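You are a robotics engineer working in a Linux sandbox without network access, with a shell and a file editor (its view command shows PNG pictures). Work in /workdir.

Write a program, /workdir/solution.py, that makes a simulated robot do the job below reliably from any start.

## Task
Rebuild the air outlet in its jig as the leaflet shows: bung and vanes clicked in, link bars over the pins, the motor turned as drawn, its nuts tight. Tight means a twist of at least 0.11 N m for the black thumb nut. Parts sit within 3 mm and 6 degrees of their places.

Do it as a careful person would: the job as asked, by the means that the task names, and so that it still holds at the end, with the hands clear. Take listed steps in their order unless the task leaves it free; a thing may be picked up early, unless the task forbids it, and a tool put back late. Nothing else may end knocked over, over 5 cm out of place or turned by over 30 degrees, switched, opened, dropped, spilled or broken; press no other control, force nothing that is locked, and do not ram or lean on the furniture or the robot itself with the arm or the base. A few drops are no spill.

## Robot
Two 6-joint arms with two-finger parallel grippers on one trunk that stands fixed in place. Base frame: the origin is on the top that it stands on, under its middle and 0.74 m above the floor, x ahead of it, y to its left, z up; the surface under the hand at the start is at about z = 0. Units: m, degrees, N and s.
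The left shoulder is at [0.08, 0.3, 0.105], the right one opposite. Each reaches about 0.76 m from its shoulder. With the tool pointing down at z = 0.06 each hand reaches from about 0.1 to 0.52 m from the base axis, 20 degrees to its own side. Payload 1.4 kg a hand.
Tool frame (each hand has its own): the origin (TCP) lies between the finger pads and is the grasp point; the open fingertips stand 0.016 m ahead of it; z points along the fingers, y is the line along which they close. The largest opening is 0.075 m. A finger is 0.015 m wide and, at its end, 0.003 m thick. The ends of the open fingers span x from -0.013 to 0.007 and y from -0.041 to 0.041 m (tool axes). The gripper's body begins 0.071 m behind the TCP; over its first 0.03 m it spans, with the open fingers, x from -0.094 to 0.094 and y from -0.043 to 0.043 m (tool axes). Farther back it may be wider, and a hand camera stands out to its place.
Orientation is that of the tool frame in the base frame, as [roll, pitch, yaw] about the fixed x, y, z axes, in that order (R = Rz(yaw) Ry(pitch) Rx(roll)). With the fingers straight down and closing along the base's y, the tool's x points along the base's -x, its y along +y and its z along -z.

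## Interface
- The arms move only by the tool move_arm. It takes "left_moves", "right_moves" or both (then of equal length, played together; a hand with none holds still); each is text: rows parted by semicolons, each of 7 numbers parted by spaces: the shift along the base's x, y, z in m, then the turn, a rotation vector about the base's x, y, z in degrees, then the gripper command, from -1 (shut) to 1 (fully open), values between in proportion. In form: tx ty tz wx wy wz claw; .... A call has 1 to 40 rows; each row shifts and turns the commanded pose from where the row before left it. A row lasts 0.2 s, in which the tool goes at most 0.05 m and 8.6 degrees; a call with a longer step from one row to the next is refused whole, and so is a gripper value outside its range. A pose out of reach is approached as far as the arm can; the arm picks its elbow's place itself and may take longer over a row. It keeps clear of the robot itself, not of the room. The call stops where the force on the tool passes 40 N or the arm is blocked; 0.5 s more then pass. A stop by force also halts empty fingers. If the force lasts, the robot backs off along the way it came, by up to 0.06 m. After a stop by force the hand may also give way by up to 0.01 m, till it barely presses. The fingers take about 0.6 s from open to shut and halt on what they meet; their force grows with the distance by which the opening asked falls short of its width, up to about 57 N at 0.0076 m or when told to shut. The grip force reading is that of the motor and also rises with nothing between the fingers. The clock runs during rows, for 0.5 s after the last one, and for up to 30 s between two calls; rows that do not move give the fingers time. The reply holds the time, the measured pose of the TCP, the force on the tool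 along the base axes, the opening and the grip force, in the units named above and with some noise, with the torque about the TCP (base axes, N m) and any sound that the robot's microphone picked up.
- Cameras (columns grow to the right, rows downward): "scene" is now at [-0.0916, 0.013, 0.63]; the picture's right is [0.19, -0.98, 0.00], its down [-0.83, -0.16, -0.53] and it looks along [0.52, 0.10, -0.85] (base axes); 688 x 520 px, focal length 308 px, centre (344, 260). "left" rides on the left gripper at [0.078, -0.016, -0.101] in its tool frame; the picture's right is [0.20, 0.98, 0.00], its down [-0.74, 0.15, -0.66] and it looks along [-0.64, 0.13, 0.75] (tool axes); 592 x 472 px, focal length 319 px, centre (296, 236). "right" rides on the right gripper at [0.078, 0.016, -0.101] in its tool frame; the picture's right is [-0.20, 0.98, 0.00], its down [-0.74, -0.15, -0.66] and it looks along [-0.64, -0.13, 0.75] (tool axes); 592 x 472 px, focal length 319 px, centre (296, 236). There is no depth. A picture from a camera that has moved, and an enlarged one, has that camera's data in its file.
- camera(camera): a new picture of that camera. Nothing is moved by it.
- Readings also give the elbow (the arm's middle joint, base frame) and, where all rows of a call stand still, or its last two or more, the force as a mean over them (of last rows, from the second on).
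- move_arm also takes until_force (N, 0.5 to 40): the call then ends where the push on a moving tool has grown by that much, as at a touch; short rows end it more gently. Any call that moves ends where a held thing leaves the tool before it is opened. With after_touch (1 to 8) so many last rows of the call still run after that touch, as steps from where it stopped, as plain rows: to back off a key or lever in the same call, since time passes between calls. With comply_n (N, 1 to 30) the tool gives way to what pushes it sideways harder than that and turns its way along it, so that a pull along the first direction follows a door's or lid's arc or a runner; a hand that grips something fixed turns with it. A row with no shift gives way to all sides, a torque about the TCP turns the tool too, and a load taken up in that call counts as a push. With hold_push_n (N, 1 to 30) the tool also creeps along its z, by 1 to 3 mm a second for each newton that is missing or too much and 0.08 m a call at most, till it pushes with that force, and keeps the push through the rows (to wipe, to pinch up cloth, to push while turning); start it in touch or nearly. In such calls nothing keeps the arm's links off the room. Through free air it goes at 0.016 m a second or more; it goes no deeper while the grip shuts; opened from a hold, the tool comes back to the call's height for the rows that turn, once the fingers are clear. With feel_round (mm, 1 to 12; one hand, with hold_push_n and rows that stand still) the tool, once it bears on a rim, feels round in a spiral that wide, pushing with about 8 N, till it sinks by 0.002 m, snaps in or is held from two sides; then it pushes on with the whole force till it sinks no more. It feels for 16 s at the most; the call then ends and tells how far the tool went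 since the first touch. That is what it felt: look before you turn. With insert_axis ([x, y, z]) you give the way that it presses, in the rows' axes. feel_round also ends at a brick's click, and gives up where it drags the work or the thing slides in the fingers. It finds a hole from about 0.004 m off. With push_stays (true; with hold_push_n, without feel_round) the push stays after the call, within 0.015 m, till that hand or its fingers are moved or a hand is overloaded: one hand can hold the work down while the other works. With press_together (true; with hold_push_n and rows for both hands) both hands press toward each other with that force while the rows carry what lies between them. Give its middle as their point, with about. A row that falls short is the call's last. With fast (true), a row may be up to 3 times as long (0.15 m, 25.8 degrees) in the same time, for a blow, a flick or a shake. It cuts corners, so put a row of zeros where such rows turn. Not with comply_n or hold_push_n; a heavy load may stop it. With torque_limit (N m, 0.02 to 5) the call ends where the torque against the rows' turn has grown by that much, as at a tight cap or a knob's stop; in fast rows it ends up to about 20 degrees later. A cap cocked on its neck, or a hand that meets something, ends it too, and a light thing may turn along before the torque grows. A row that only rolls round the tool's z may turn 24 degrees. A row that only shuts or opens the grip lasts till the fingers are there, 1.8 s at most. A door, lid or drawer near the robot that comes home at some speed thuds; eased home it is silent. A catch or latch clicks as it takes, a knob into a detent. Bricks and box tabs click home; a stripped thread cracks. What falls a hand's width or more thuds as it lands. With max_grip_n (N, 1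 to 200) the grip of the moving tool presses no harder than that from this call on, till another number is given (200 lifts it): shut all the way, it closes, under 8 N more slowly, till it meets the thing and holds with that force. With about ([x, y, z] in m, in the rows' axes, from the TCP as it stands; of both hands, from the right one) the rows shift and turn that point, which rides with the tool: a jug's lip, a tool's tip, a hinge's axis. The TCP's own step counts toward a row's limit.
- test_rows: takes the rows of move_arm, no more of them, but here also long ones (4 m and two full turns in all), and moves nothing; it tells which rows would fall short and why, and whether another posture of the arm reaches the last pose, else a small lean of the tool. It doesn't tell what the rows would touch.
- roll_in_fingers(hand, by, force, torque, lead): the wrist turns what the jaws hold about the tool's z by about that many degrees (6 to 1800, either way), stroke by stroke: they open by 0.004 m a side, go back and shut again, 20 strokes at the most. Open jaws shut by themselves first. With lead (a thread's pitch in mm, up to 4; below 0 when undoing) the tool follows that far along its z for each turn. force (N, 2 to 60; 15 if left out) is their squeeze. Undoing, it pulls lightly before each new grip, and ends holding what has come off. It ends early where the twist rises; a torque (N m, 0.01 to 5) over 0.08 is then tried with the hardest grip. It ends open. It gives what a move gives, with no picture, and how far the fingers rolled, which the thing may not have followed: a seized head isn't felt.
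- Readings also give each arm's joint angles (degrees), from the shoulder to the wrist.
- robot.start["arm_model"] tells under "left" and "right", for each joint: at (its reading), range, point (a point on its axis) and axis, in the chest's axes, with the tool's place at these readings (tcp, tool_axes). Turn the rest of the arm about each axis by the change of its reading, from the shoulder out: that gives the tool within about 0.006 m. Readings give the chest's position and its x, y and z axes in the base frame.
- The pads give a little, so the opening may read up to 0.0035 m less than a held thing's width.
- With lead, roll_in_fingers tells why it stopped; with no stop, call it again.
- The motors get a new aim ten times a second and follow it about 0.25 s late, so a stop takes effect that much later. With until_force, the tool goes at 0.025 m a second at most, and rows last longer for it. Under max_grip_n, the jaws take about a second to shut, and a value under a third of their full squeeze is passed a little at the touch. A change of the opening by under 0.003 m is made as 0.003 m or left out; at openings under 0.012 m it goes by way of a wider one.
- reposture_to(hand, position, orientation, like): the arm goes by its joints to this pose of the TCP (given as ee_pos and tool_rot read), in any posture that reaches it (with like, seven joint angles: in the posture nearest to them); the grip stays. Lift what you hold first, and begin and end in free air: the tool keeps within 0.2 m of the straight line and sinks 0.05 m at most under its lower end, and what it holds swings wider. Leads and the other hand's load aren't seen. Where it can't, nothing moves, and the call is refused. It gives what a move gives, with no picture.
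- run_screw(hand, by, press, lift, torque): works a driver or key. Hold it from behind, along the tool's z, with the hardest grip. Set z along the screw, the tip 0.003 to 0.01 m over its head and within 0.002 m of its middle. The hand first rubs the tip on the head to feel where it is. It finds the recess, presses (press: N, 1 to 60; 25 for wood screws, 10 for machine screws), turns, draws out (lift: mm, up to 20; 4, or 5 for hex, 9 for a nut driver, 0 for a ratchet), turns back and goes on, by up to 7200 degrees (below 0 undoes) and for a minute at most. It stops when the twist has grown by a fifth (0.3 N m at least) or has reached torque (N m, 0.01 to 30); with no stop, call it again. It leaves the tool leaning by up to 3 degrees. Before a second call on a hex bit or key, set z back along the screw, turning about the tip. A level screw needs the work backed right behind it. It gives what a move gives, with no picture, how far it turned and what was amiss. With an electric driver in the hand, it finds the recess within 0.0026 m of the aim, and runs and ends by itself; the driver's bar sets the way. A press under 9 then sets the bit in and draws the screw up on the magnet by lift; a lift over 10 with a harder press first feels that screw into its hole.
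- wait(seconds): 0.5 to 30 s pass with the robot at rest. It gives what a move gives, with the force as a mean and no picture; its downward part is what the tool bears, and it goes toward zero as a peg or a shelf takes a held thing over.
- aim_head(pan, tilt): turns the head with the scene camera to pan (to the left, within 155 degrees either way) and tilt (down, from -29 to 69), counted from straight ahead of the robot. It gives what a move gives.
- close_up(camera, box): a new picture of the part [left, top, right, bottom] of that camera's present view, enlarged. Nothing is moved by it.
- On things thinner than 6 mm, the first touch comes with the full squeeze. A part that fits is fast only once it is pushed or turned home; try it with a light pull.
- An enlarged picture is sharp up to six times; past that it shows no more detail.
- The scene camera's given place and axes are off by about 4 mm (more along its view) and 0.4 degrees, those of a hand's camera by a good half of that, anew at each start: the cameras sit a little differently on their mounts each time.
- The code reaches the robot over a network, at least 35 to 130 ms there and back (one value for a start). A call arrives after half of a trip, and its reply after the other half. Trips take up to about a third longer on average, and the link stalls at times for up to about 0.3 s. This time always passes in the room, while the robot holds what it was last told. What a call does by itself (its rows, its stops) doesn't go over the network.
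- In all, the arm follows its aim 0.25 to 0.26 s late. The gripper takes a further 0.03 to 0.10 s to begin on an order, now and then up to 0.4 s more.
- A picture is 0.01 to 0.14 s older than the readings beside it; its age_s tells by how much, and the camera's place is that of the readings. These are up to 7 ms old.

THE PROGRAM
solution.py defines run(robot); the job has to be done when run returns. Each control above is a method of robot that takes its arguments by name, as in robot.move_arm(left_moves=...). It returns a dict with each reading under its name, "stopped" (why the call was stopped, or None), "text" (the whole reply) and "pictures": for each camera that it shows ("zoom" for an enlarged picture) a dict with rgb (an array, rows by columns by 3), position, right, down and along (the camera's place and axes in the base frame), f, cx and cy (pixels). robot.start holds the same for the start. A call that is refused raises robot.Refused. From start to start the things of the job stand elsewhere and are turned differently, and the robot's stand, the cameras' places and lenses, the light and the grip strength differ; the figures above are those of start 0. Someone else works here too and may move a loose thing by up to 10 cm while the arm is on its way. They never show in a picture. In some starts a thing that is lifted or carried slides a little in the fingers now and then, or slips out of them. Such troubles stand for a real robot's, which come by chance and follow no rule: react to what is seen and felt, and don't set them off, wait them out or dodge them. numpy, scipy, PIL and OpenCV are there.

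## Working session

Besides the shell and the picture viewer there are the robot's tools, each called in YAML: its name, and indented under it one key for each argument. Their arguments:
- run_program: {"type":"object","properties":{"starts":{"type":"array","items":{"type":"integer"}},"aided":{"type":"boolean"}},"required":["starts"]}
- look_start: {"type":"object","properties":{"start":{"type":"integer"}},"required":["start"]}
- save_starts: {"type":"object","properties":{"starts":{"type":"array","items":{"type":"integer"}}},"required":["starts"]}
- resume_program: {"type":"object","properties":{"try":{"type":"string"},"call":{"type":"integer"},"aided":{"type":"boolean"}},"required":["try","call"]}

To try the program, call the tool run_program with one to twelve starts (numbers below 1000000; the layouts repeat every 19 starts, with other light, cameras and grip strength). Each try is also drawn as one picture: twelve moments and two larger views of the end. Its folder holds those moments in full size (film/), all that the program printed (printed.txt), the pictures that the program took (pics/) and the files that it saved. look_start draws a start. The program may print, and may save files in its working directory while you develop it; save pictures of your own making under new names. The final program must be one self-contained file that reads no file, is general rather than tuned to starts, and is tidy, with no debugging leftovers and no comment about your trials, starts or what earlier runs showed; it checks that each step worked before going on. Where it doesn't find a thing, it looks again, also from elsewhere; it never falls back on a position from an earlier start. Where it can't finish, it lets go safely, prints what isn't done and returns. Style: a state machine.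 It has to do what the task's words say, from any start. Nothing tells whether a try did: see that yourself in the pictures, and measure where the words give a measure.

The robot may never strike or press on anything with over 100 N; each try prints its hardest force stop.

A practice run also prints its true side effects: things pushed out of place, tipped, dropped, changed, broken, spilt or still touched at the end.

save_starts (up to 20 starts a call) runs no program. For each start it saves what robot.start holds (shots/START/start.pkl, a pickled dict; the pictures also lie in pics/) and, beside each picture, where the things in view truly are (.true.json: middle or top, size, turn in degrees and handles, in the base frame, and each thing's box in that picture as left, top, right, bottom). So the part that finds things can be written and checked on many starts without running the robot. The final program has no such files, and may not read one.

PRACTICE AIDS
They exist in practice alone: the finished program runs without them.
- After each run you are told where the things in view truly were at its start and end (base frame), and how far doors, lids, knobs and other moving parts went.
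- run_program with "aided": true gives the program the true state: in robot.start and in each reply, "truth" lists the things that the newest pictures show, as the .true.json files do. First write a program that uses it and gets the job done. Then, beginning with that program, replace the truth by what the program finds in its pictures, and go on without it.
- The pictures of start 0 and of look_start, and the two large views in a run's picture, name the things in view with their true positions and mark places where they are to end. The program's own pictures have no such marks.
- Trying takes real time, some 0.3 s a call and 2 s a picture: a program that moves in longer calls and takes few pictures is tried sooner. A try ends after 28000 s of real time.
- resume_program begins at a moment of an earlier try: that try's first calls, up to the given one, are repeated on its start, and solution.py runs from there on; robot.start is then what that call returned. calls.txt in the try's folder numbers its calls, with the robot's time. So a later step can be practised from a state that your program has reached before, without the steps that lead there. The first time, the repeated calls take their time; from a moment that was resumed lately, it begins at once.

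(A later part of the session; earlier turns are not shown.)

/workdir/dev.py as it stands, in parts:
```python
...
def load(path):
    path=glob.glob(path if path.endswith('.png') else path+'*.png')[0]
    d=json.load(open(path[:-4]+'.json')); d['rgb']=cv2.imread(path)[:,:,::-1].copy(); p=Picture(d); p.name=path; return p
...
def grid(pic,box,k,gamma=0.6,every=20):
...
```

```bash
cd /workdir; cat src/e_arm.py; cat exp/x0.py exp/e4.py
```

```text
# ----------------------------------------------------------------------------- arms

class Chain:
    """Kinematics of one arm.  The methods take any number of postures at once."""

    USED = [0, 1, 3, 4, 5, 6]

    def __init__(self, start, side, foot=np.eye(4), tip=np.eye(4)):
        model, chest = start["arm_model"][side], foot @ pose(start["chest position"])
        self.at, self.range = (np.radians(model[k])[self.USED] for k in ("at", "range"))
        self.points = apply(chest, model["point"])[self.USED]
        self.axes = unit(np.array(model["axis"])[self.USED]) @ chest[:3, :3].T
        self.home = chest @ pose(model["tcp"], square(np.transpose(model["tool_axes"]))) @ tip
        self.twists = np.zeros((6, 4, 4))
        self.twists[:, :3, :3] = np.cross(np.eye(3), self.axes[:, None])
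        self.twists[:, :3, 3] = np.cross(self.points, self.axes)

    def links(self, q):
        """How each link has moved from the start."""
        angle = (q - self.at)[..., None, None]
        t = np.eye(4) + np.sin(angle) * self.twists + (1 - np.cos(angle)) * (self.twists @ self.twists)
        for k in range(1, 6):
            t[..., k, :, :] = t[..., k - 1, :, :] @ t[..., k, :, :]
        return t

    def tool(self, q):
        return self.links(q)[..., 5, :, :] @ self.home

    def joints(self, links):
        return np.einsum("...kij,kj->...ki", links[..., :3, :3], self.points) + links[..., :3, 3]

    def jacobian(self, q):
        links = self.links(q)
        tool = links[..., 5, :, :] @ self.home
        axes = np.einsum("...kij,kj->...ki", links[..., :3, :3], self.axes)
        swing = np.cross(axes, tool[..., None, :3, 3] - self.joints(links))
        return tool, np.concatenate([swing, axes], -1).swapaxes(-1, -2)

    def solve(self, goals, seed=None):
        """Joint angles for tool poses, and whether they reach them."""
        shape, goals = goals.shape[:-2], goals.reshape(-1, 4, 4)
        q = np.tile(self.at if seed is None else seed, (len(goals), 1))
        if seed is None:
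            wrists = [t[..., :3, :] @ (-0.04, 0, -0.18, 1) - self.points[0] for t in (goals, self.home)]
            bearing, first = (np.arctan2(w[..., 1], w[..., 0]) for w in wrists)
            q[:, 0] += (bearing - first) * np.sign(self.axes[0, 2])
        left = np.zeros(len(goals))
        busy = np.arange(len(goals))
        for _ in range(30):
            tool, jacobian = self.jacobian(q[busy])
            twist = goals[busy, :3, :3] @ tool[:, :3, :3].swapaxes(1, 2)
            miss = np.c_[goals[busy, :3, 3] - tool[:, :3, 3], Rotation.from_matrix(twist).as_rotvec()]
            left[busy] = np.abs(miss).max(1)
            back = jacobian.swapaxes(1, 2)
            step = np.linalg.solve(back @ jacobian + 1e-5 * np.eye(6), back @ miss[..., None])[..., 0]
            step /= np.maximum(1, np.abs(step).max(1, keepdims=True) / 0.5)
            before = q[busy]
            q[busy] = np.clip(before + step, *self.range.T)
            busy = busy[np.abs(q[busy] - before).max(1) > 1e-5]
            if not len(busy):
                break
        return q.reshape(shape + (6,)), (left < 1e-4).reshape(shape)


class Calibration:
    """How an arm differs from its readings, learnt from its camera's views of the frame.

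    The unknowns, six each: the place of its foot, that of its tip, the joints' offsets,
    their sag, which grows with the tool's lever, and a rest that fades as the arm moves on.
    """

    PLAY = np.array([0.19, 0.07, 0.07, 0.07, 0.16, 0.08]) * DEG
    REST = 0.12 * DEG

    def __init__(self, start, side):
        self.start, self.side = start, side
        self.chain = Chain(start, side)
        self.foot = pose(self.chain.points[0])
        self.x = np.zeros(30)
        self.doubt = block_diag(spread(8, 8, 6, 0.7, 0.7, 0.7), spread(0.5, 0.5, 0.5, 0.2, 0.2, 0.2),
                                *(np.eye(6) * v ** 2 for v in (2 * DEG, 1.5 * DEG, self.REST)))
        self.slack = np.zeros(6)

    def error(self, q, slack):
        offsets, sag, rest = self.x[12:].reshape(3, 6)
        return offsets + sag * self.chain.jacobian(q)[1][..., 2, :] + rest - self.PLAY * slack

    def moved(self, by):
        self.slack = np.clip(self.slack + by / self.PLAY, -1, 1)
        kept = np.exp(-np.abs(by).max() / (30 * DEG))
        self.x[24:] *= kept
        self.doubt[24:] *= kept
        self.doubt[:, 24:] *= kept
        self.doubt[24:, 24:] += np.eye(6) * (1 - kept ** 2) * self.REST ** 2

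    def expect(self, q, mount, thing):
        """A thing's pose in the camera's axes, and how it changes with the unknowns."""
        def motion(origin):
            t = inv(thing) @ origin
            r = t[:3, :3]
            return np.block([[r, np.cross(t[:3, 3], r.T).T], [0 * r, r]])

        tool, jacobian = self.chain.jacobian(q + self.error(q, self.slack))
        joints = motion(pose(tool[:3, 3])) @ jacobian
        return inv(tool @ mount) @ thing, -np.hstack([motion(self.foot), motion(tool), joints,
                                                      joints * jacobian[2], joints])

    def observe(self, q, mount, frame, fit):
        noise = fit.covariance + spread(0.05, 0.05, 0.05, 0.02, 0.02, 0.02)
        before = self.x
        for _ in range(3):
            seen, slope = self.expect(q, mount, frame)
            gain = self.doubt @ slope.T @ np.linalg.inv(slope @ self.doubt @ slope.T + noise)
            self.x = before + gain @ (as_six(inv(seen) @ fit.pose) + slope @ (self.x - before))
            self.chain = Chain(self.start, self.side, self.foot @ offset(self.x[:6]) @ inv(self.foot),
                               offset(self.x[6:12]))
        self.doubt = self.doubt - gain @ slope @ self.doubt
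        self.doubt = (self.doubt + self.doubt.T) / 2


class Arm:
    """One arm: what it reads, what it was last told, and how its joints trail that.

    A joint comes to rest a dead band short of its aim, so each aim is set that much
    ahead of the angle wanted.  The band and a bias are learnt from every free move.
    Tool poses given to or by an arm are true ones, as far as the calibration knows.
    """

    BAND = np.array([0.5, 1.1, 1.0, 1.5, 1.15, 0.95]) * DEG

    def __init__(self, robot, side):
        self.robot, self.side = robot, side
        self.motors, self.calibration = Chain(robot.start, side), Calibration(robot.start, side)
        self.q, self.aim, self.claw = self.motors.at, self.motors.home, 1.0
        self.lag = np.c_[np.zeros(6), self.BAND]
        self.lag_doubt = np.eye(2) * (self.BAND[:, None, None] * 0.4) ** 2
        self.take(robot.start)

    def take(self, reply):
        """Takes the readings; the finer ones of the tool's place sharpen the angles."""
        q = np.radians(reply[self.side + "_joint angles"])[Chain.USED]
        tool, jacobian = self.motors.jacobian(q)
        swing, miss = jacobian[:3], reply[self.side + "_ee_pos"] - tool[:3, 3]
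        self.set_angles(q + swing.T @ np.linalg.solve(swing @ swing.T + 0.02 * np.eye(3), miss))
        self.gap = reply[self.side + "_finger_gap"]
        self.force = np.array(reply.get(self.side + "_mean force", reply[self.side + "_ft_force"]))
        self.reply = reply

    def set_angles(self, q):
        self.calibration.moved(q - self.q)
        self.q = q

    @property
    def chain(self):
        return self.calibration.chain

    def true_angles(self):
        return self.q + self.calibration.error(self.q, self.calibration.slack)

    def tool(self):
        return self.chain.tool(self.true_angles())

    def line(self, goal, start=None, step=0.02):
        """True postures along a straight line, or None where one is out of reach."""
        start = self.true_angles() if start is None else start
        first = self.chain.tool(start)
        move, twist = goal[:3, 3] - first[:3, 3], rotvec(goal @ inv(first))
        n = int(max(np.linalg.norm(move) / step, np.linalg.norm(twist) * 0.2 / step)) + 1
        poses = [pose(first[:3, 3] + s * move, rot(s * twist) @ first[:3, :3]) for s in np.arange(1, n + 1) / n]
        path, reached = self.chain.solve(np.array(poses), start)
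        return path if reached.all() else None

    def send(self, aims, **options):
        """Moves the aim through some poses.  Returns why the arm stopped early, if it did."""
        rows = []
        for aim in aims:
            move, twist = aim[:3, 3] - self.aim[:3, 3], rotvec(aim @ inv(self.aim)) / DEG
            n = int(max(np.linalg.norm(move) / 0.048, np.linalg.norm(twist) / 8.3)) + 1
            row = np.r_[move / n, twist / n, self.claw].round(5)
            rows += [" ".join("%.5f" % v for v in row)] * n
            self.aim = pose(self.aim[:3, 3] + n * row[:3], rot(n * row[3:6] * DEG) @ self.aim[:3, :3])
        for k in range(0, len(rows), 40):
            self.take(self.robot.move_arm(**{self.side + "_moves": ";".join(rows[k:k + 40])}, **options))
            if self.reply["stopped"]:
                self.lose_aim()
                break
        return self.reply["stopped"]

    def lose_aim(self):
        """The robot has set the aim by itself: it is now somewhere near the tool."""
        self.aim = self.motors.tool(self.q)
        self.lag[:, 0] = 0
        self.lag_doubt[:, 0, 0] += (1.5 * self.BAND) ** 2

    def follow(self, path, rest=2, free=True, **options):
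        """Goes through true postures, with all joints starting and arriving together."""
        begin = self.true_angles()
        steps = np.diff(np.vstack([begin, path]), axis=0)
        ways = np.clip(steps * min(len(steps), 4) / (0.12 * DEG), -1, 1) ** 3
        slack = self.calibration.slack + (ways - self.calibration.slack) * np.abs(ways)
        angles = path - self.calibration.error(self.q + path - begin, slack)
        leads = self.lag[:, 0] + self.lag[:, 1] * ways
        aims = np.vstack([self.q + leads[0], angles + leads] + [angles[-1] + leads[-1]] * rest)
        aims = np.clip(aims, *(self.chain.range + (0.01, -0.01)).T)
        before = self.q
        stopped = self.send(self.motors.tool(aims), **options)
        if free and not stopped:
            last_leg = np.abs(np.sum(steps * (np.cumprod((steps * steps[-1] > 0)[::-1], 0)[::-1]), 0))
            self.learn(aims[-1], ways[-1], np.minimum(last_leg, np.abs(self.q - before) + last_leg / 2),
                       np.abs(steps).sum(0))
        return stopped

    def learn(self, aim, ways, last_leg, travel):
        for j in range(6):
            doubt, h = self.lag_doubt[j], np.array([1.0, ways[j]])
            doubt += np.diag([0.02, 0.015]) * self.BAND[j] ** 2 * min(travel[j] / (5 * DEG) + 0.15, 1.5)
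            if abs(ways[j]) == 1 and last_leg[j] > 0.15 * DEG:
                noise = (0.1 * self.BAND[j]) ** 2 * (1 + (0.5 * DEG / last_leg[j]) ** 2)
                gain = doubt @ h / (h @ doubt @ h + noise)
                self.lag[j] += gain * (aim[j] - self.q[j] - h @ self.lag[j])
                doubt -= np.outer(gain, h @ doubt)
        self.lag[:, 1] = np.clip(self.lag[:, 1], 0.3 * self.BAND, 2.2 * self.BAND)

    def grip(self, gap, **options):
        self.claw = float(np.clip(2 * gap / OPEN - 1, -1, 1))
        return self.send([self.aim] * 2, **options)


class Eye:
    """A camera.  On a hand, its true place follows from the calibration and from its fingers."""

    def __init__(self, robot, name, arm=None):
        self.robot, self.name, self.arm = robot, name, arm
        self.whole = Picture(robot.start["pictures"][name])
        self.cast = self.whole.cast()
        if arm:
            self.mount = self.told_mount = inv(arm.motors.home) @ self.whole.pose

    def pose(self):
        return self.arm.tool() @ self.mount if self.arm else self.whole.pose

    def look(self, points=None, most=4.0):
        """A new picture, enlarged so far that it just holds the points (base axes)."""
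        size = self.whole.size
        if points is not None:
            pixels = np.clip(self.whole.project(apply(inv(self.pose()), points)), 0, size)
            low, high = pixels.min(0), pixels.max(0)
            half = size / 2 * max(np.max((high - low) / size), 1 / most)
            middle = np.clip((low + high) / 2, half, size - half)
        if points is None or half[0] > 0.45 * size[0]:
            picture = Picture(self.robot.camera(camera=self.name)["pictures"][self.name])
        else:
            frame = [int(v) for v in np.r_[middle - half, middle + half]]
            picture = Picture(self.robot.close_up(camera=self.name, box=frame)["pictures"]["zoom"])
        picture.tints -= np.float32(self.cast)
        if self.arm:
            self.arm.set_angles(self.arm.motors.solve(picture.pose @ inv(self.told_mount), self.arm.q)[0])
            picture.pose = self.pose()
            picture.hide(fingers(self.arm.gap).at(inv(self.mount)))
        return picture

    def find_mount(self):
        """Finds where the camera sits from its view of the open fingers."""
        shape, told = fingers(self.arm.gap), inv(self.told_mount)
        picture = self.look(apply(self.arm.tool(), np.array([(0, -52, 22), (0, 52, 22), (0, 0, -20)]) * MM))
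        picture.cover = Shape()
        doubt = spread(2.5, 2.5, 2.5, 0.25, 0.25, 0.25)
        fits = [fit_shape(shape, [picture], told @ shift(*start), doubt, reach=(20, 12, 8, 4, 3), prior=told)
                for start in 3 * MM * np.vstack([(0, 0, 0), np.eye(3), -np.eye(3)])]
        fit = max(fits, key=lambda f: f.support)
        if fit.support > 0.6:
            self.mount = inv(fit.pose)
        return fit.support > 0.6

    def find_frame(self, picture, frame, obstacles=None):
        """Fits the frame in a picture just taken and, if it fits, learns from that."""
        calibration = self.arm.calibration
        guess, slope = calibration.expect(self.arm.q, self.mount, frame)
        doubt = slope @ calibration.doubt @ slope.T
        wide = 4 * doubt + spread(2, 2, 2, 1, 1, 1)
        fit = fit_shape(FRAME.shape, [picture], guess, wide, obstacles, (10, 6, 4, 3))
        if fit.support < 0.8 or np.trace(doubt[:3, :3]) > (5 * MM) ** 2:
            other = locate(FRAME, picture, guess, doubt + spread(2, 2, 2, 0.7, 0.7, 0.7), obstacles, 10 * MM, 2500)
            other = fit_shape(FRAME.shape, [picture], other.pose, wide, obstacles, (4, 3))
            fit = max(fit, other, key=lambda f: f.support)
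        self.last = fit
        if fit.support < 0.65 or fit.count < 40:
            return False
        calibration.observe(self.arm.q, self.mount, frame, fit)
        picture.pose = self.pose()
        return True

import pickle,time
np.set_printoptions(precision=2,suppress=True,linewidth=200)
DOWN=np.diag([-1.,1,-1])
def hand(p,yaw=0,tilt=0,roll=0): return pose(p,rot(EZ*yaw*DEG)@rot(-EY*tilt*DEG)@rot(EX*roll*DEG)@DOWN)
def six(T): return as_six(T)*np.r_[[1000]*3,[1/DEG]*3]
def sd(f): return np.sqrt(np.diag(f.covariance))*np.r_[[1000]*3,[1/DEG]*3]
def err(a,g):
    t=a.tool(); return np.r_[(t[:3,3]-g[:3,3])*1000,rotvec(t@inv(g))/DEG]
def go(a,g,step=0.04,**k):
    s=a.follow(a.line(g,step=step),**k)
    if s: print('STOP',s)
    return err(a,g)
NOTE=[0]
def note(tag,pic,*items):
    im=np.ascontiguousarray((255*(pic.rgb[:,:,::-1]/255.)**.6).astype(np.uint8))
    for sh,T in items:
        o=Outline(sh,T,pic,step=4,most=3000)
        for p,b in zip(np.round(o.pixels).astype(int),o.border): im[p[1],p[0]]=(0,0,255) if b else (0,255,255)
    NOTE[0]+=1; cv2.putText(im,'%d %s'%(NOTE[0],tag),(4,14),0,.5,(0,255,255),1); cv2.imwrite('n%03d_%s.jpg'%(NOTE[0],tag),im,[1,95])
def around(T,*half): return apply(T,np.array([(x,y,z) for x in(-1,1) for y in(-1,1) for z in(-1,1)])*half*MM)
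def sound(r): return [l for l in r['text'].split('\n') if not any(k in l for k in('ee_pos','tool_rot','ft_force','torque:','finger_','joint','elbow','chest','time_s','mean force','head pan'))]
def frame_look(e,F,tag,pts=None,obst=None,held=None,**k):
    p=e.look(pts,**k); T0=e.arm.tool(); o=Shape()
    if obst: o+=obst.at(inv(p.pose))
    if held: o+=held
    ok=e.find_frame(p,F,o); f=e.last
    print('  ',tag,'frame',ok,'%.2f n%d'%(f.support,f.count),'tcp moved',err(e.arm,T0)); note(tag,p,(FRAME.shape,f.pose)); return p
def setup(robot,F,sides=('right','left')):
    A={h:Arm(robot,h) for h in('left','right')}; E={h:Eye(robot,h,A[h]) for h in A}; y=F[1,3]
    for h,s in (('right',-1),('left',1)):
        a,e=A[h],E[h]
        go(a,hand([.3,.3*s,.17],0,10))
        if h not in sides: continue
        go(a,hand([.25,y+.17*s,.17],-20*s,10),rest=3); print('mount',e.find_mount(),e.mount[:3,3]*1000); frame_look(e,F,h)
        for p,w,t in (([.27,y+.05*s,.12],-10*s,0),([.33,y+.25*s,.17],-70*s,15),([.29,y+.12*s,.13],10*s,20)):
            go(a,hand(p,w,t),rest=3); frame_look(e,F,h)
        go(a,hand([.25,.3*s,.17],0,10))
    return A,E
def resync(a):
    g=a.motors.tool(a.q)
    a.take(a.robot.reposture_to(hand=a.side,position=list(map(float,g[:3,3])),orientation=list(map(float,Rotation.from_matrix(g[:3,:3]).as_euler('xyz',degrees=True))),like=a.reply[a.side+'_joint angles']))
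    a.aim=g; a.lag[:,0]=0
def run(robot):
    F=flat_pose(.318,.055,0,0); A,E=setup(robot,F,('left',)); a,e=A['left'],E['left']; placed=Shape()
    for k,(x,y) in enumerate(((.475,.282),(.471,.242),(.467,.202),(.464,.162))):
        V=flat_pose(x+.0036,y,.02,-5*DEG); G=hand([-.004,0,.046],0,(15,15,10,10)[k])
        go(a,hand([x-.08,y,.16],-5,15)); a.grip(.035)
        for up,back,d in ((.05,.02,3),(.018,0,1)):
            go(a,V@shift(-back,0,up)@G,.02); p=e.look(around(V@shift(0,0,.022),45,30,45))
            f=locate(VANE_IN_HOLDER,p,inv(p.pose)@V,spread(d,d,1,1,1,d)); V2=p.pose@f.pose; print(' vane %.2f %.2f'%(f.support,f.colour),six(inv(V)@V2)); V=V2; note('vane',p,(VANE_IN_HOLDER.shape,f.pose))
        go(a,V@G,.007); a.grip(0); print(' gap',a.gap,a.reply['left_finger_force'],err(a,V@G))
        H=inv(G); H0=inv(a.tool())@V; H[:3,3]=H0[:3,3]; H[1,3]=0
        go(a,V@shift(0,0,.03)@G,.007,free=False); go(a,hand([x-.05,y,.155],-5,15),.02)
        S=F@shift(0,SLOTS[k]*MM,DECK*MM); go(a,S@shift(0,0,.075)@inv(H))
        def look():
            p=frame_look(e,F,'hover',around(a.tool()@H@shift(0,0,.015),45,50,40),placed,VANE.shape.at(inv(e.mount)@H))
            f=locate(VANE,p,inv(e.mount)@H,spread(1,.5,1,.7,1.5,.7),None,2*MM,300); print('   held %.2f %.2f'%(f.support,f.colour),six(inv(H)@e.mount@f.pose),sd(f)); note('held',p,(VANE.shape,f.pose)); return e.mount@f.pose
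        def where(tag): print('   ',tag,six(inv(S)@a.tool()@H@shift(0,0,-.01))+[0,0,10,0,0,0],a.force,sound(a.reply))
        go(a,S@shift(0,0,.025)@inv(H),.015); H=look()
        off=[(0,0),(0,0),(0,.0025),(.0025,0)][k]; hov=S@shift(*off,.0135)
        go(a,hov@inv(H),.005); H=look()
        for _ in range(4):
            if np.linalg.norm(err(a,hov@inv(H))[:2])<.5: break
            go(a,hov@inv(H),.005)
        where('hover')
        if k==0:
            go(a,S@shift(0,0,.004)@inv(H),.003,free=False); where('in')
            for d in (0,-5,-10,-15,-20,-25):
                if d==0: go(a,S@inv(H),.003,free=False)
                else: a.send([shift(0,0,-.005)@a.aim]*3)
                where('push %d'%d)
            a.send([shift(0,0,.025)@a.aim]*3); where('unload')
        else:
            down=[float(v) for v in a.motors.tool(a.q)[:3,:3]@a.tool()[:3,:3].T@-EZ]; t0=a.reply['time_s']
            a.send([a.aim]*(12 if k==1 else 3),hold_push_n=22,insert_axis=down,**({'feel_round':5} if k>1 else {})); where('built-in %.1fs %s'%(a.reply['time_s']-t0,a.reply['stopped']))
            resync(a); where('unload')
        H=look(); where('seen')
        a.grip(.02); go(a,shift(0,0,.04)@a.tool(),.01,free=False)
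        p=frame_look(e,F,'after',around(S@shift(0,0,.02),45,50,40),placed+VANE.shape.at(S)); f=locate(VANE,p,inv(p.pose)@S,spread(1,1,2,1.5,1.5,1.5),FRAME_BODY.at(inv(p.pose)@F)); print(' SEATED %.2f'%f.support,six(inv(S)@p.pose@f.pose)); note('seated',p,(VANE.shape,f.pose))
        placed+=VANE.shape.at(S); go(a,shift(0,0,.045)@a.tool(),.02)
```

```bash
cd /workdir; ls runs/012_start0 runs/012_start0/pics | head -120; cat runs/012_start0/printed.txt | head -80; cat dev.py mont.py mock.py
```

```text
runs/012_start0:
calls.txt
film
film.png
n001_left.jpg
n002_left.jpg
n003_left.jpg
n004_left.jpg
n005_vane.jpg
n006_vane.jpg
n007_hover.jpg
n008_held.jpg
n009_hover.jpg
n010_held.jpg
n011_hover.jpg
n012_held.jpg
n013_after.jpg
n014_seated.jpg
n015_vane.jpg
n016_vane.jpg
n017_hover.jpg
n018_held.jpg
n019_hover.jpg
n020_held.jpg
n021_hover.jpg
n022_held.jpg
n023_after.jpg
n024_seated.jpg
n025_vane.jpg
n026_vane.jpg
n027_hover.jpg
n028_held.jpg
n029_hover.jpg
n030_held.jpg
n031_hover.jpg
n032_held.jpg
n033_after.jpg
n034_seated.jpg
n035_vane.jpg
n036_vane.jpg
n037_hover.jpg
n038_held.jpg
n039_hover.jpg
n040_held.jpg
n041_hover.jpg
n042_held.jpg
n043_after.jpg
n044_seated.jpg
pics
printed.txt
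solution.py

runs/012_start0/pics:
000_left.json
000_left.png
000_right.json
000_right.png
000_scene.json
000_scene.png
005_zoom.json
005_zoom.png
006_left.json
006_left.png
008_left.json
008_left.png
011_left.json
011_left.png
013_left.json
013_left.png
020_zoom.json
020_zoom.png
022_zoom.json
022_zoom.png
031_zoom.json
031_zoom.png
033_zoom.json
033_zoom.png
047_zoom.json
047_zoom.png
050_zoom.json
050_zoom.png
056_zoom.json
056_zoom.png
059_zoom.json
059_zoom.png
068_zoom.json
068_zoom.png
070_zoom.json
070_zoom.png
078_zoom.json
078_zoom.png
081_zoom.json
081_zoom.png
087_zoom.json
087_zoom.png
090_zoom.json
090_zoom.png
099_zoom.json
099_zoom.png
101_zoom.json
101_zoom.png
109_zoom.json
109_zoom.png
112_zoom.json
112_zoom.png
118_zoom.json
118_zoom.png
120_zoom.json
120_zoom.png
129_zoom.json
129_zoom.png
131_zoom.json
131_zoom.png
136_zoom.json
136_zoom.png
139_zoom.json
139_zoom.png
mount True [ 75.24 -14.33 -98.93]
   left frame True 1.00 n178 tcp moved [-1.79 -7.44  3.12 -2.22 -2.73 -2.05]
   left frame True 1.00 n187 tcp moved [ 0.63  0.05 -6.54 -0.23 -0.29  0.13]
   left frame True 1.00 n137 tcp moved [ 0.01  0.84 -0.46  0.13 -0.25 -0.09]
   left frame True 0.98 n176 tcp moved [-1.4  -0.24 -0.13 -0.11  0.12  0.07]
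 vane 0.44 0.58 [-6.04 -0.77 -0.86  0.14  0.02  0.23]
 vane 0.53 0.51 [ 2.04 -0.    1.26  0.15  1.38 -0.27]
 gap 0.0023 57.1 [-0.68 -0.02 -1.07  0.12  0.13  0.02]
   hover frame True 1.00 n227 tcp moved [-1.44  0.24 -0.19  0.15  0.05  0.02]
   held 0.54 0.33 [ 1.03 -0.07  0.25  3.08  1.25  1.73] [0.59 0.11 0.74 0.25 0.64 0.34]
   hover frame True 1.00 n218 tcp moved [-0.31  0.26  0.43  0.04 -0.06  0.02]
   held 0.51 0.31 [ 0.22  0.11 -0.08  0.84 -0.45  0.52] [0.63 0.12 0.71 0.27 0.57 0.35]
    hover [-0.17  0.27 13.12  0.06  0.1   0.03] [ 2.06 -0.3   0.71] []
    in [-1.06  0.5  11.04  0.1   0.26  0.03] [-0.03  0.6  11.44] []
    push 0 [-0.96  0.47 10.95  0.1   0.25  0.03] [-0.77  0.62 14.42] []
    push -5 [-0.87  0.45 10.28  0.03 -0.02  0.03] [-2.22  0.98 18.04] []
    push -10 [-0.62  0.39 10.24 -0.06 -0.42  0.03] [-3.02  1.46 21.08] []
    push -15 [-0.96  0.48  8.73 -0.15 -0.79  0.02] [-4.6   1.59 24.28] []
    push -20 [-0.72  0.43  8.22 -0.17 -0.86  0.02] [-5.07  1.97 26.45] []
    push -25 [-2.79  0.94  6.04 -0.09 -0.54  0.03] [-6.24  2.26 30.11] []
    unload [-0.58  0.38  9.65 -0.24 -1.13  0.02] [-5.86  2.01 14.  ] []
   hover frame True 1.00 n206 tcp moved [-0.1   0.08  0.4  -0.08 -0.09  0.04]
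   held 0.50 0.39 [ 0.88  0.25  0.64  0.2  -0.58 -0.27] [0.6  0.12 0.74 0.31 0.69 0.38]
    seen [ 0.67  0.61 10.97 -0.13 -1.86 -0.21] [-5.86  2.01 14.  ] []
   after frame True 1.00 n233 tcp moved [-0.32  0.2  -0.21  0.    0.09  0.02]
 SEATED 0.36 [ 0.84 -0.27  1.52 -2.61 -0.85 -1.51]
 vane 0.42 0.56 [-5.89  0.19 -1.   -0.09  0.08  1.18]
 vane 0.39 0.48 [0.28 0.37 0.04 0.11 1.08 0.2 ]
 gap 0.0023 57.0 [ 0.46 -1.15  1.36 -0.14 -0.25 -0.08]
   hover frame True 0.99 n186 tcp moved [-0.85 -0.17 -0.73  0.01  0.17 -0.06]
   held 0.46 0.32 [ 0.61 -0.28 -0.03  2.63  0.97  2.28] [0.63 0.12 0.78 0.22 1.23 0.29]
   hover frame True 1.00 n154 tcp moved [ 0.22  0.51  0.55  0.02 -0.12  0.04]
   held 0.52 0.32 [ 0.3  -0.28  0.32 -0.69  0.21  1.04] [0.6  0.13 0.76 0.23 0.68 0.3 ]
    hover [-0.03  0.56 12.49  0.11  0.11  0.17] [ 1.13  0.38 -1.83] []
    built-in 3.1s None [ 0.17 -0.04  8.51 -1.03 -2.66  0.06] [-1.29  0.63 13.26] []
    unload [ 0.05 -0.    8.99 -1.07 -2.78  0.06] [0.7 0.7 2.1] []
   hover frame True 1.00 n138 tcp moved [-0.09 -0.12 -0.08 -0.09  0.02  0.02]
   held 0.48 0.40 [1.29 0.26 0.96 0.09 0.32 0.26] [0.57 0.14 0.75 0.27 0.6  0.36]
    seen [ 1.13  0.1   9.92 -1.08 -2.44  0.34] [0.7 0.7 2.1] []
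   after frame True 1.00 n144 tcp moved [-0.15  0.28 -0.09  0.02  0.03  0.02]
 SEATED 0.17 [ 1.16  3.45  1.58  0.19 -0.64  1.06]
 vane 0.42 0.47 [-4.24 -0.11 -0.4  -0.18  0.34  0.65]
 vane 0.69 0.44 [ 3.47 -0.17  1.5   0.49  0.08 -0.98]
 gap 0.0023 56.7 [-0.44  0.58  1.14  0.02 -0.23  0.07]
   hover frame True 1.00 n131 tcp moved [-0.87 -0.56 -0.31  0.07  0.09 -0.2 ]
   held 0.59 0.37 [ 1.05 -0.36 -0.14  2.38  1.14  2.3 ] [0.54 0.13 0.74 0.25 0.52 0.33]
   hover frame True 1.00 n114 tcp moved [ 0.42  0.88  0.24  0.03 -0.06  0.13]
   held 0.60 0.32 [ 0.17  0.22 -0.17  1.02  0.24 -0.  ] [0.55 0.11 0.74 0.25 0.67 0.34]
    hover [ 0.03  2.09 14.17  0.07 -0.15 -0.03] [0.77 0.34 1.3 ] []
    built-in 17.4s None [-1.67  4.47 11.67 -0.75 -0.98 -0.22] [-0.31  0.35  9.44] ['the left tool went since the first touch: [-0.0007, 0.0013, -0.0001]']
    unload [-1.84  3.66 11.74 -0.94 -0.93 -0.27] [-0.5  0.7  2.7] []
   hover frame True 1.00 n116 tcp moved [-0.21 -0.39  0.25 -0.12  0.01 -0.02]
   held 0.61 0.32 [-0.3   0.21 -0.2   0.67 -1.27 -0.46] [0.53 0.11 0.75 0.26 0.51 0.36]
    seen [-2.21  3.31 11.88 -0.44 -2.19 -0.75] [-0.5  0.7  2.7] []
   after frame True 1.00 n125 tcp moved [-0.01  0.49 -0.13  0.03  0.05  0.1 ]
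 SEATED 0.19 [ 0.84 -3.79  4.64 -0.66  1.43 -1.54]
 vane 0.29 0.53 [-5.2  -0.06 -0.54  0.41 -0.46  7.58]
 vane 0.28 0.44 [-0.59  0.3  -0.41  1.14  0.21  0.68]
 gap 0.0023 56.9 [ 0.79  0.06  1.83 -0.02 -0.34  0.14]
   hover frame True 1.00 n111 tcp moved [-0.25  0.43 -0.12  0.02  0.07  0.08]
   held 0.44 0.41 [ 0.93 -0.22  0.17  3.2  -0.78  1.86] [0.59 0.13 0.83 0.27 0.54 0.38]
   hover frame True 1.00 n136 tcp moved [ 0.07  0.18  0.26  0.02 -0.03 -0.07]
   held 0.45 0.38 [ 1.41  0.31  0.85  0.73 -0.52  0.06] [0.57 0.12 0.83 0.28 0.59 0.39]
    hover [ 2.68  0.35 12.29  0.05 -0.13  0.08] [-0.42 -0.53  1.73] []
    built-in 17.4s None [ 2.63  0.34  9.73 -1.27 -1.22  0.03] [-0.19  1.12  9.57] ['the left tool went since the first touch: [-0.0009, 0.0006, -0.0004]']
    unload [ 2.85 -0.09 10.05 -1.39 -1.28  0.  ] [ 0.3 -0.5  2.5] []
   hover frame True 1.00 n126 tcp moved [-0.05  0.17 -0.08  0.    0.03  0.03]
   held 0.54 0.39 [ 0.8   0.24  0.56  0.49  1.07 -0.29] [0.62 0.12 0.84 0.29 1.08 0.41]
    seen [ 3.4   0.43 10.91 -0.92 -0.25 -0.28] [ 0.3 -0.5  2.5] []
   after frame True 1.00 n116 tcp moved [ 0.04  0.07  0.13  0.01 -0.03 -0.02]
 SEATED 0.17 [-0.2   3.53  0.08  0.36  0.95 -0.83]
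import glob,json,pickle,os
import numpy as np, cv2
np.set_printoptions(precision=2,suppress=True,linewidth=180)
for _f in sorted(glob.glob('/workdir/src/*.py')): exec(compile(open(_f).read(),_f,'exec'),globals())
from mont import mont
def load(path):
    path=glob.glob(path if path.endswith('.png') else path+'*.png')[0]
    d=json.load(open(path[:-4]+'.json')); d['rgb']=cv2.imread(path)[:,:,::-1].copy(); p=Picture(d); p.name=path; return p
def canvas(pic,k=1,gamma=0.7):
    im=(255*(pic.rgb[:,:,::-1]/255.)**gamma).astype(np.uint8)
    return cv2.resize(im,None,fx=k,fy=k,interpolation=cv2.INTER_CUBIC) if k!=1 else np.ascontiguousarray(im)
def draw(im,pic,shape,placed,obst=None,k=1,col=(0,255,0),step=4):
    o=Outline(shape,placed,pic,obst,step=step,most=3000)
    for p,b in zip(o.pixels,o.border):
        q=np.round((p+0.5)*k-0.5).astype(int)
        if 0<=q[0]<im.shape[1] and 0<=q[1]<im.shape[0]: im[q[1]:q[1]+(2 if k>1.5 else 1),q[0]:q[0]+(2 if k>1.5 else 1)]=col if b else (0,200,255)
    return im
def onplane(pic,px,z,T=None):
    T=pic.pose if T is None else T
    d=pic.ray(px)@T[:3,:3].T
    return T[:3,3]+d*((z-T[2,3])/d[...,2])[...,None]
def grid(pic,box,k,gamma=0.6,every=20):
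    x0,y0,x1,y1=box
    im=canvas(pic,1,gamma)[y0:y1,x0:x1]; im=cv2.resize(im,None,fx=k,fy=k,interpolation=cv2.INTER_CUBIC)
    for x in range(-(-x0//every)*every,x1,every):
        X=int((x-x0+0.5)*k); cv2.putText(im,str(x),(X-10,10),0,0.35,(0,255,255),1)
        for y in range(-(-y0//every)*every,y1,every):
            Y=int((y-y0+0.5)*k); cv2.drawMarker(im,(X,Y),(0,255,255),0,5)
    for y in range(-(-y0//every)*every,y1,every): cv2.putText(im,str(y),(0,int((y-y0+0.5)*k)+4),0,0.35,(0,255,255),1)
    return im
def shapefit(fn,par,sig,groups,reach=(6,4,3,3),verbose=True):
    """groups: list of dict(pics=[..],pose=cam-from-object,doubt=..,obst=..)"""
    names=[k for k in par if sig.get(k,sig.get('*',1))>0]; p0=dict(par); par=dict(par); n=len(names)
    S=np.array([sig.get(k,sig.get('*',1)) for k in names])
    for g in groups: g.setdefault('prior',g['pose'].copy())
    for span in reach:
        cache={}
        rows=[];offs=[];strs=[]
        N=n+6*len(groups)
        for gi,g in enumerate(groups):
            a=g.get('arg',())
            if a not in cache:
                sh=fn(par,*a); cache[a]=sh,[(fn({**par,k:par[k]+0.01},*a).ends-sh.ends)/0.01 for k in names]
            sh,d=cache[a]
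            for pic in g['pics']:
                o=Outline(sh,g['pose'],pic,g.get('obst'),step=5,most=900)
                if len(o.edge)<4: continue
                p=apply(g['pose'],o.points)
                pull=np.c_[o.across,-np.sum(o.across*p[:,:2],1)/p[:,2]]*pic.f/p[:,2:]@g['pose'][:3,:3]
                A=np.zeros((len(p),N)); A[:,n+6*gi:n+6*gi+6]=np.c_[pull,np.cross(o.points,pull)]
                for j,dd in enumerate(d):
                    A[:,j]=np.sum(pull*(dd[o.edge,0]*(1-o.share[:,None])+dd[o.edge,1]*o.share[:,None]),1)
                w,s=o.search(pic,span); rows.append(A);offs.append(w);strs.append(s)
        A,offs,strs=map(np.concatenate,(rows,offs,strs))
        stiff=np.linalg.inv(__import__("scipy.linalg").linalg.block_diag(np.diag(S**2.),*[g["doubt"] for g in groups]))
        away=np.r_[[par[k]-p0[k] for k in names],np.concatenate([as_six(inv(g['prior'])@g['pose']) for g in groups])]
        move=np.zeros(N)
        for width in np.geomspace(0.6*span,max(0.7,0.15*span),10):
            miss=offs-(A@move)[:,None]; w=strs*np.exp(-0.5*(miss/width)**2); w/=w.sum(1,keepdims=True)+0.25
            tot=w.sum(1)/(2+width**2); info=A.T@(A*tot[:,None])+stiff
            move=np.linalg.solve(info,A.T@((w*offs).sum(1)/(2+width**2))-stiff@away)
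        for j,k in enumerate(names): par[k]+=move[j]
        for gi,g in enumerate(groups): g['pose']=g['pose']@offset(move[n+6*gi:n+6*gi+6])
    sd=np.sqrt(np.diag(np.linalg.inv(info)))
    if verbose:
        print('rms',np.sqrt((w*miss**2).sum()/w.sum()).round(2),'inl',w.sum(1).mean().round(2),' '.join('%s=%.2f(%.2f)'%(k,par[k],s) for k,s in zip(names,sd)))
    return par
def coarse(shape,pic,guess,obst=None,reach=40,turns=(0,)):
    """image shift search -> camera rotation"""
    g=cv2.GaussianBlur(pic.rgb.astype(np.float32),(0,0),1.5)
    gx=cv2.Sobel(g,-1,1,0)/8;gy=cv2.Sobel(g,-1,0,1)/8
    best=None
    for t in turns:
        T=turn(EZ,t*DEG)@guess
        o=Outline(shape,T,pic,obst,step=5,most=300)
        d=np.stack(np.meshgrid(np.arange(-reach,reach+1,2),np.arange(-reach,reach+1,2)),-1).reshape(-1,2)
        P=o.pixels[:,None]+d[None]
        v=np.abs(pic.sample(P,gx)*o.across[:,None,:1]+pic.sample(P,gy)*o.across[:,None,1:]).max(2)
        sc=(v/(v+3)).mean(0); i=sc.argmax()
        if best is None or sc[i]>best[0]:
            c=o.pixels.mean(0); a,b=unit(pic.ray(c)),unit(pic.ray(c+d[i]))
            best=(sc[i],pose(rotation=rot(np.cross(a,b)))@T)
    return best[1]
def robust(sh,p,T,doubt,reach=60,turns=(-4,-2,0,2,4),scales=(0.94,1,1.06),obst=None):
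    best=None
    for s in scales:
        G=T.copy(); G[:3,3]*=s
        G=coarse(sh,p,G,obst,reach=reach,turns=turns)
        f=fit_shape(sh,[p],G,doubt,obst,reach=(14,10,6,4,3))
        if best is None or f.support>best.support: best=f
    return best
def crop(im,pic,T,half=130,k=1,P=(0,0,0)):
    c=((pic.project(apply(T,np.array(P)*MM))+.5)*k).astype(int); im=cv2.copyMakeBorder(im,400,400,400,400,0); c+=400
    return im[c[1]-half:c[1]+half,c[0]-half:c[0]+half]
import sys,cv2,numpy as np
def mont(files,out,cols=2,scale=1.0,gamma=1.0,label=True):
    ims=[cv2.imread(f) if isinstance(f,str) else f for f in files]
    h=max(i.shape[0] for i in ims);w=max(i.shape[1] for i in ims)
    o=[]
    for f,i in zip(files,ims):
        c=np.zeros((h,w,3),np.uint8);c[:i.shape[0],:i.shape[1]]=i
        if gamma!=1: c=(255*(c/255.)**gamma).astype(np.uint8)
        c=cv2.resize(c,None,fx=scale,fy=scale,interpolation=cv2.INTER_AREA if scale<1 else cv2.INTER_CUBIC)
        if label and isinstance(f,str): cv2.putText(c,f.split('/')[-1][:-4],(4,14),0,0.45,(0,255,255),1)
        o.append(c)
    while len(o)%cols:o.append(o[0]*0)
    cv2.imwrite(out,np.vstack([np.hstack(o[i:i+cols]) for i in range(0,len(o),cols)]))
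if __name__=='__main__':
    out,cols,scale,gamma=sys.argv[1:5]
    mont(sys.argv[5:],out,int(cols),float(scale),float(gamma))
"""python3 mock.py start : runs solution.py on a kinematic stand-in (start pictures only)"""
import sys,pickle,runpy,numpy as np
from scipy.spatial.transform import Rotation as Ro
import dev as D
class Mock:
    class Refused(Exception): pass
    def __init__(s,n):
        s.start=pickle.load(open('/workdir/shots/%d/start.pkl'%n,'rb')); s.c={h:D.Chain(s.start,h) for h in('left','right')}
        s.q={h:c.at.copy() for h,c in s.c.items()}; s.aim={h:c.home.copy() for h,c in s.c.items()}; s.g={h:1. for h in s.c}; s.t=0
    def reply(s):
        r=dict(stopped=None,text='',time_s=s.t,pictures={})
        for h,c in s.c.items():
            T=c.tool(s.q[h]); r[h+'_ee_pos']=T[:3,3].round(4); r[h+'_tool_rot']=Ro.from_matrix(T[:3,:3]).as_euler('xyz',degrees=True).round(1)
            r[h+'_joint angles']=list(np.insert(np.degrees(s.q[h]),2,0).round(1)); r[h+'_finger_gap']=(s.g[h]+1)*.0375; r[h+'_ft_force']=[0,0,0]; r[h+'_finger_force']=0; r[h+'_wrist_torque']=[0,0,0]
        return r
    def step(s,h):
        c,ok=s.c[h].solve(s.aim[h],s.q[h])
        if not ok: print('MOCK unreachable',h,s.aim[h][:3,3])
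        s.q[h]=np.clip(s.q[h],c-D.Arm.BAND*1.1,c+D.Arm.BAND*1.1)
    def move_arm(s,**k):
        for h in s.c:
            rows=k.get(h+'_moves')
            if not rows: continue
            rows=np.array([r.split() for r in rows.split(';')],float); assert len(rows)<=40
            for r in rows:
                assert np.linalg.norm(r[:3])<=.05 and np.linalg.norm(r[3:6])<=8.6,r
                s.aim[h]=D.pose(s.aim[h][:3,3]+r[:3],D.rot(np.radians(r[3:6]))@s.aim[h][:3,:3]); s.g[h]=r[6]; s.step(h); s.t+=.2
        return s.reply()
    def reposture_to(s,hand,position,orientation,like=None):
        s.aim[hand]=D.pose(position,Ro.from_euler('xyz',orientation,degrees=True).as_matrix()); s.step(hand); return s.reply()
    def camera(s,camera):
        p=dict(s.start['pictures'][camera])
        if camera in s.c:
            T=s.c[camera].tool(s.q[camera])@D.inv(s.c[camera].home)@D.Picture(p).pose
            p.update(position=T[:3,3],right=T[:3,0],down=T[:3,1],along=T[:3,2])
        return dict(pictures={camera:p})
    def close_up(s,camera,box): return dict(pictures={'zoom':s.camera(camera)['pictures'][camera]})
    def __getattr__(s,n): return lambda **k:s.reply()
if __name__=='__main__':
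    import os; os.chdir('/workdir/tmp'); runpy.run_path('/workdir/solution.py')['run'](Mock(int(sys.argv[1])))
```

```bash
cd /workdir/runs/012_start0; python3 ../../mont.py ../../tmp/m.png 2 1.3 1 n005_vane.jpg n006_vane.jpg n008_held.jpg n010_held.jpg
```

```text
(no output)
```

View /workdir/tmp/m.png

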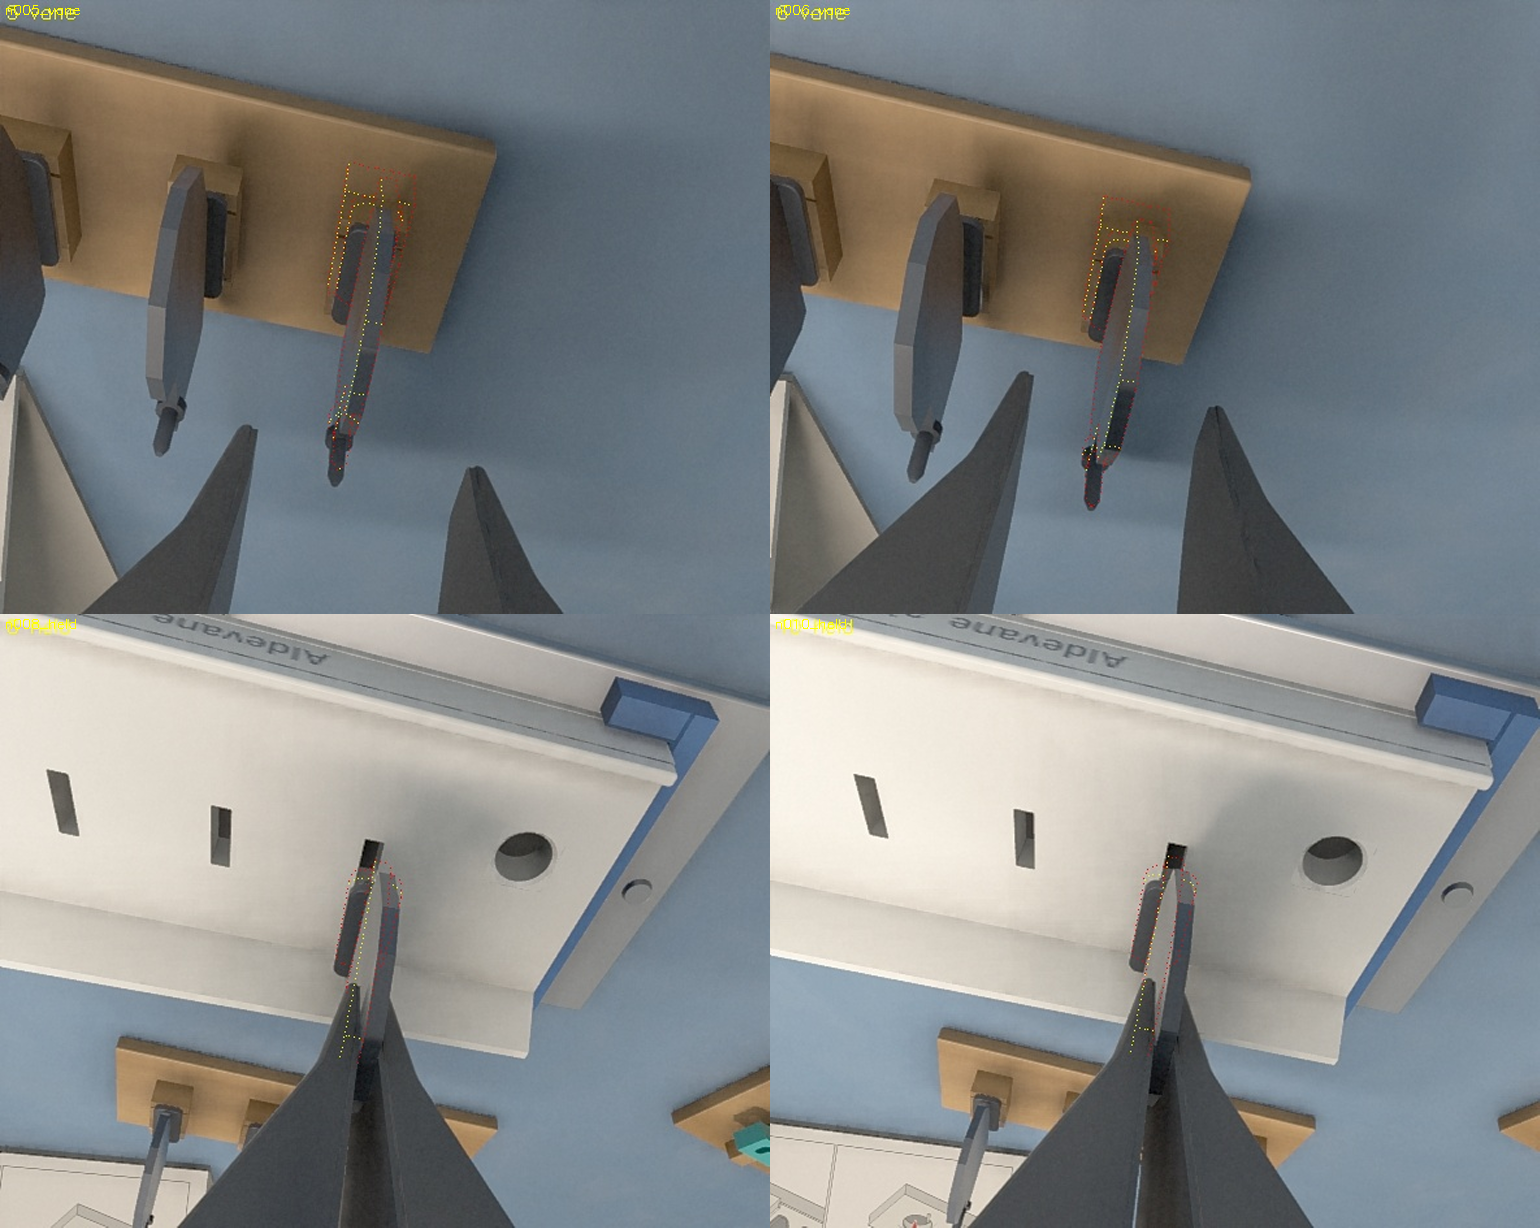

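```bash
cd /workdir; cat fit_vane.py; python3 - <<'E'
from dev import *
ims=[]
for n,b in (('022',(220,130,400,410)),('033',(200,150,380,430)),('022',(60,130,240,410))):
    p=load('runs/012_start0/pics/'+n); ims.append(grid(p,b,3,0.5))
cv2.imwrite('tmp/m.png',np.hstack(ims))
E
```

```text
from dev import *
UP=turn(EX,90*DEG)
def vane(p,holder):
    o=np.array([(p['x%d'%i],p['z%d'%i]) for i in range(11)])
    s=prism(o,-p['t'],p['t']).at(UP)
    s+=prism(rounded(p['cx'],p['cy'],p['cr']),0,p['cz'])
    s+=lathe([(p['pr'],p['z2']),(p['pr'],p['pz1']),(p['pr2'],p['pz'])],p['px'],n=12)
    s+=lathe([(p['br'],p['bz']),(p['br'],p['bz1'])],p['px'],n=12)
    if holder: s+=box(-p['hx'],p['hx'],-p['hy'],p['hy'],-12,0)
    else: s+=loft([level(rectangle(-p['tx']+c,p['tx']-c,-p['ty']+c,p['ty']-c),-z) for c,z in((p['tc'],p['tz']),(0,p['tz1']),(0,0))])
    return s
vp={}
for i,(x,z) in enumerate([(22, 3), (24.2, 8), (24.4, 40.8), (6.6, 40.7), (2.7, 53), (-7.1, 57.2),(-21.4, 53.1), (-29.6, 40.6), (-31.6, 30.5), (-25.9, 12.1), (-12.1, 2.8)]): vp['x%d'%i]=x;vp['z%d'%i]=z
vp.update(t=1.9,cx=13.5,cy=6,cr=3,cz=3,pr=1.8,pz1=52,pr2=0.5,pz=54.7,px=18.6,br=3.4,bz=38,bz1=41,hx=13.9,hy=8,tx=8,ty=2,tc=1,tz=10,tz1=8)
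D=spread(5,5,5,3,3,3); gs=[]
for par,g in [pickle.load(open('tmp/parts.pkl','rb'))['v']]:
    for x in g: gs.append(dict(pics=[load(x['pics'][0].name)],pose=x['pose']@shift(.0036),doubt=D,arg=(1,)))
R='runs/010_start0/'
fin=hull([(x,y,z) for x,z in((-12,22),(12,22),(32,45),(32,90),(-22,90)) for y in(-8,8)])
for n,k in((12,44),(13,49)):
    T=pickle.load(open(R+'side%d.pkl'%n,'rb')); gs.append(dict(pics=[load(R+'pics/%03d'%k),load(R+'pics/%03d'%(k+1))],pose=T,doubt=D,arg=(0,),obst=fin.at(T)))
for k,ys in((30,(0,1,2)),(33,(1,2))):
    p=load(R+'pics/%03d'%k); p.tints-=np.float32([4.32,-.09,0]); T=locate(VANE_IN_HOLDER,p,inv(p.pose)@flat_pose(.4676,.162,.02,-5*DEG)@shift(0,.04,0),spread(10,10,6,3,3,3),tries=3000).pose
    for y in ys: gs.append(dict(pics=[p],pose=T@shift(0,.04*(y-1),0),doubt=D,arg=(1,),obst=vane(vp,1).at(T@shift(0,.04*(y-2),0)) if y>1 else None))
par=shapefit(vane,vp,{'*':1,'cr':.3,'tz':.05},gs,reach=(10,8,6,4,3,3,3))
ims=[]
for g in gs:
    p=g['pics'][-1]; k=min(2.6,4.2*g['pose'][2,3]*1000/p.f); ims.append(crop(draw(canvas(p,k,.5),p,vane(par,*g['arg']),g['pose'],g.get('obst'),step=3,k=k,col=(0,0,255)),p,g['pose'],190,k,(0,0,20)))
mont(ims,'tmp/a.png',4,1); pickle.dump((par,gs),open('tmp/vane.pkl','wb'))
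```

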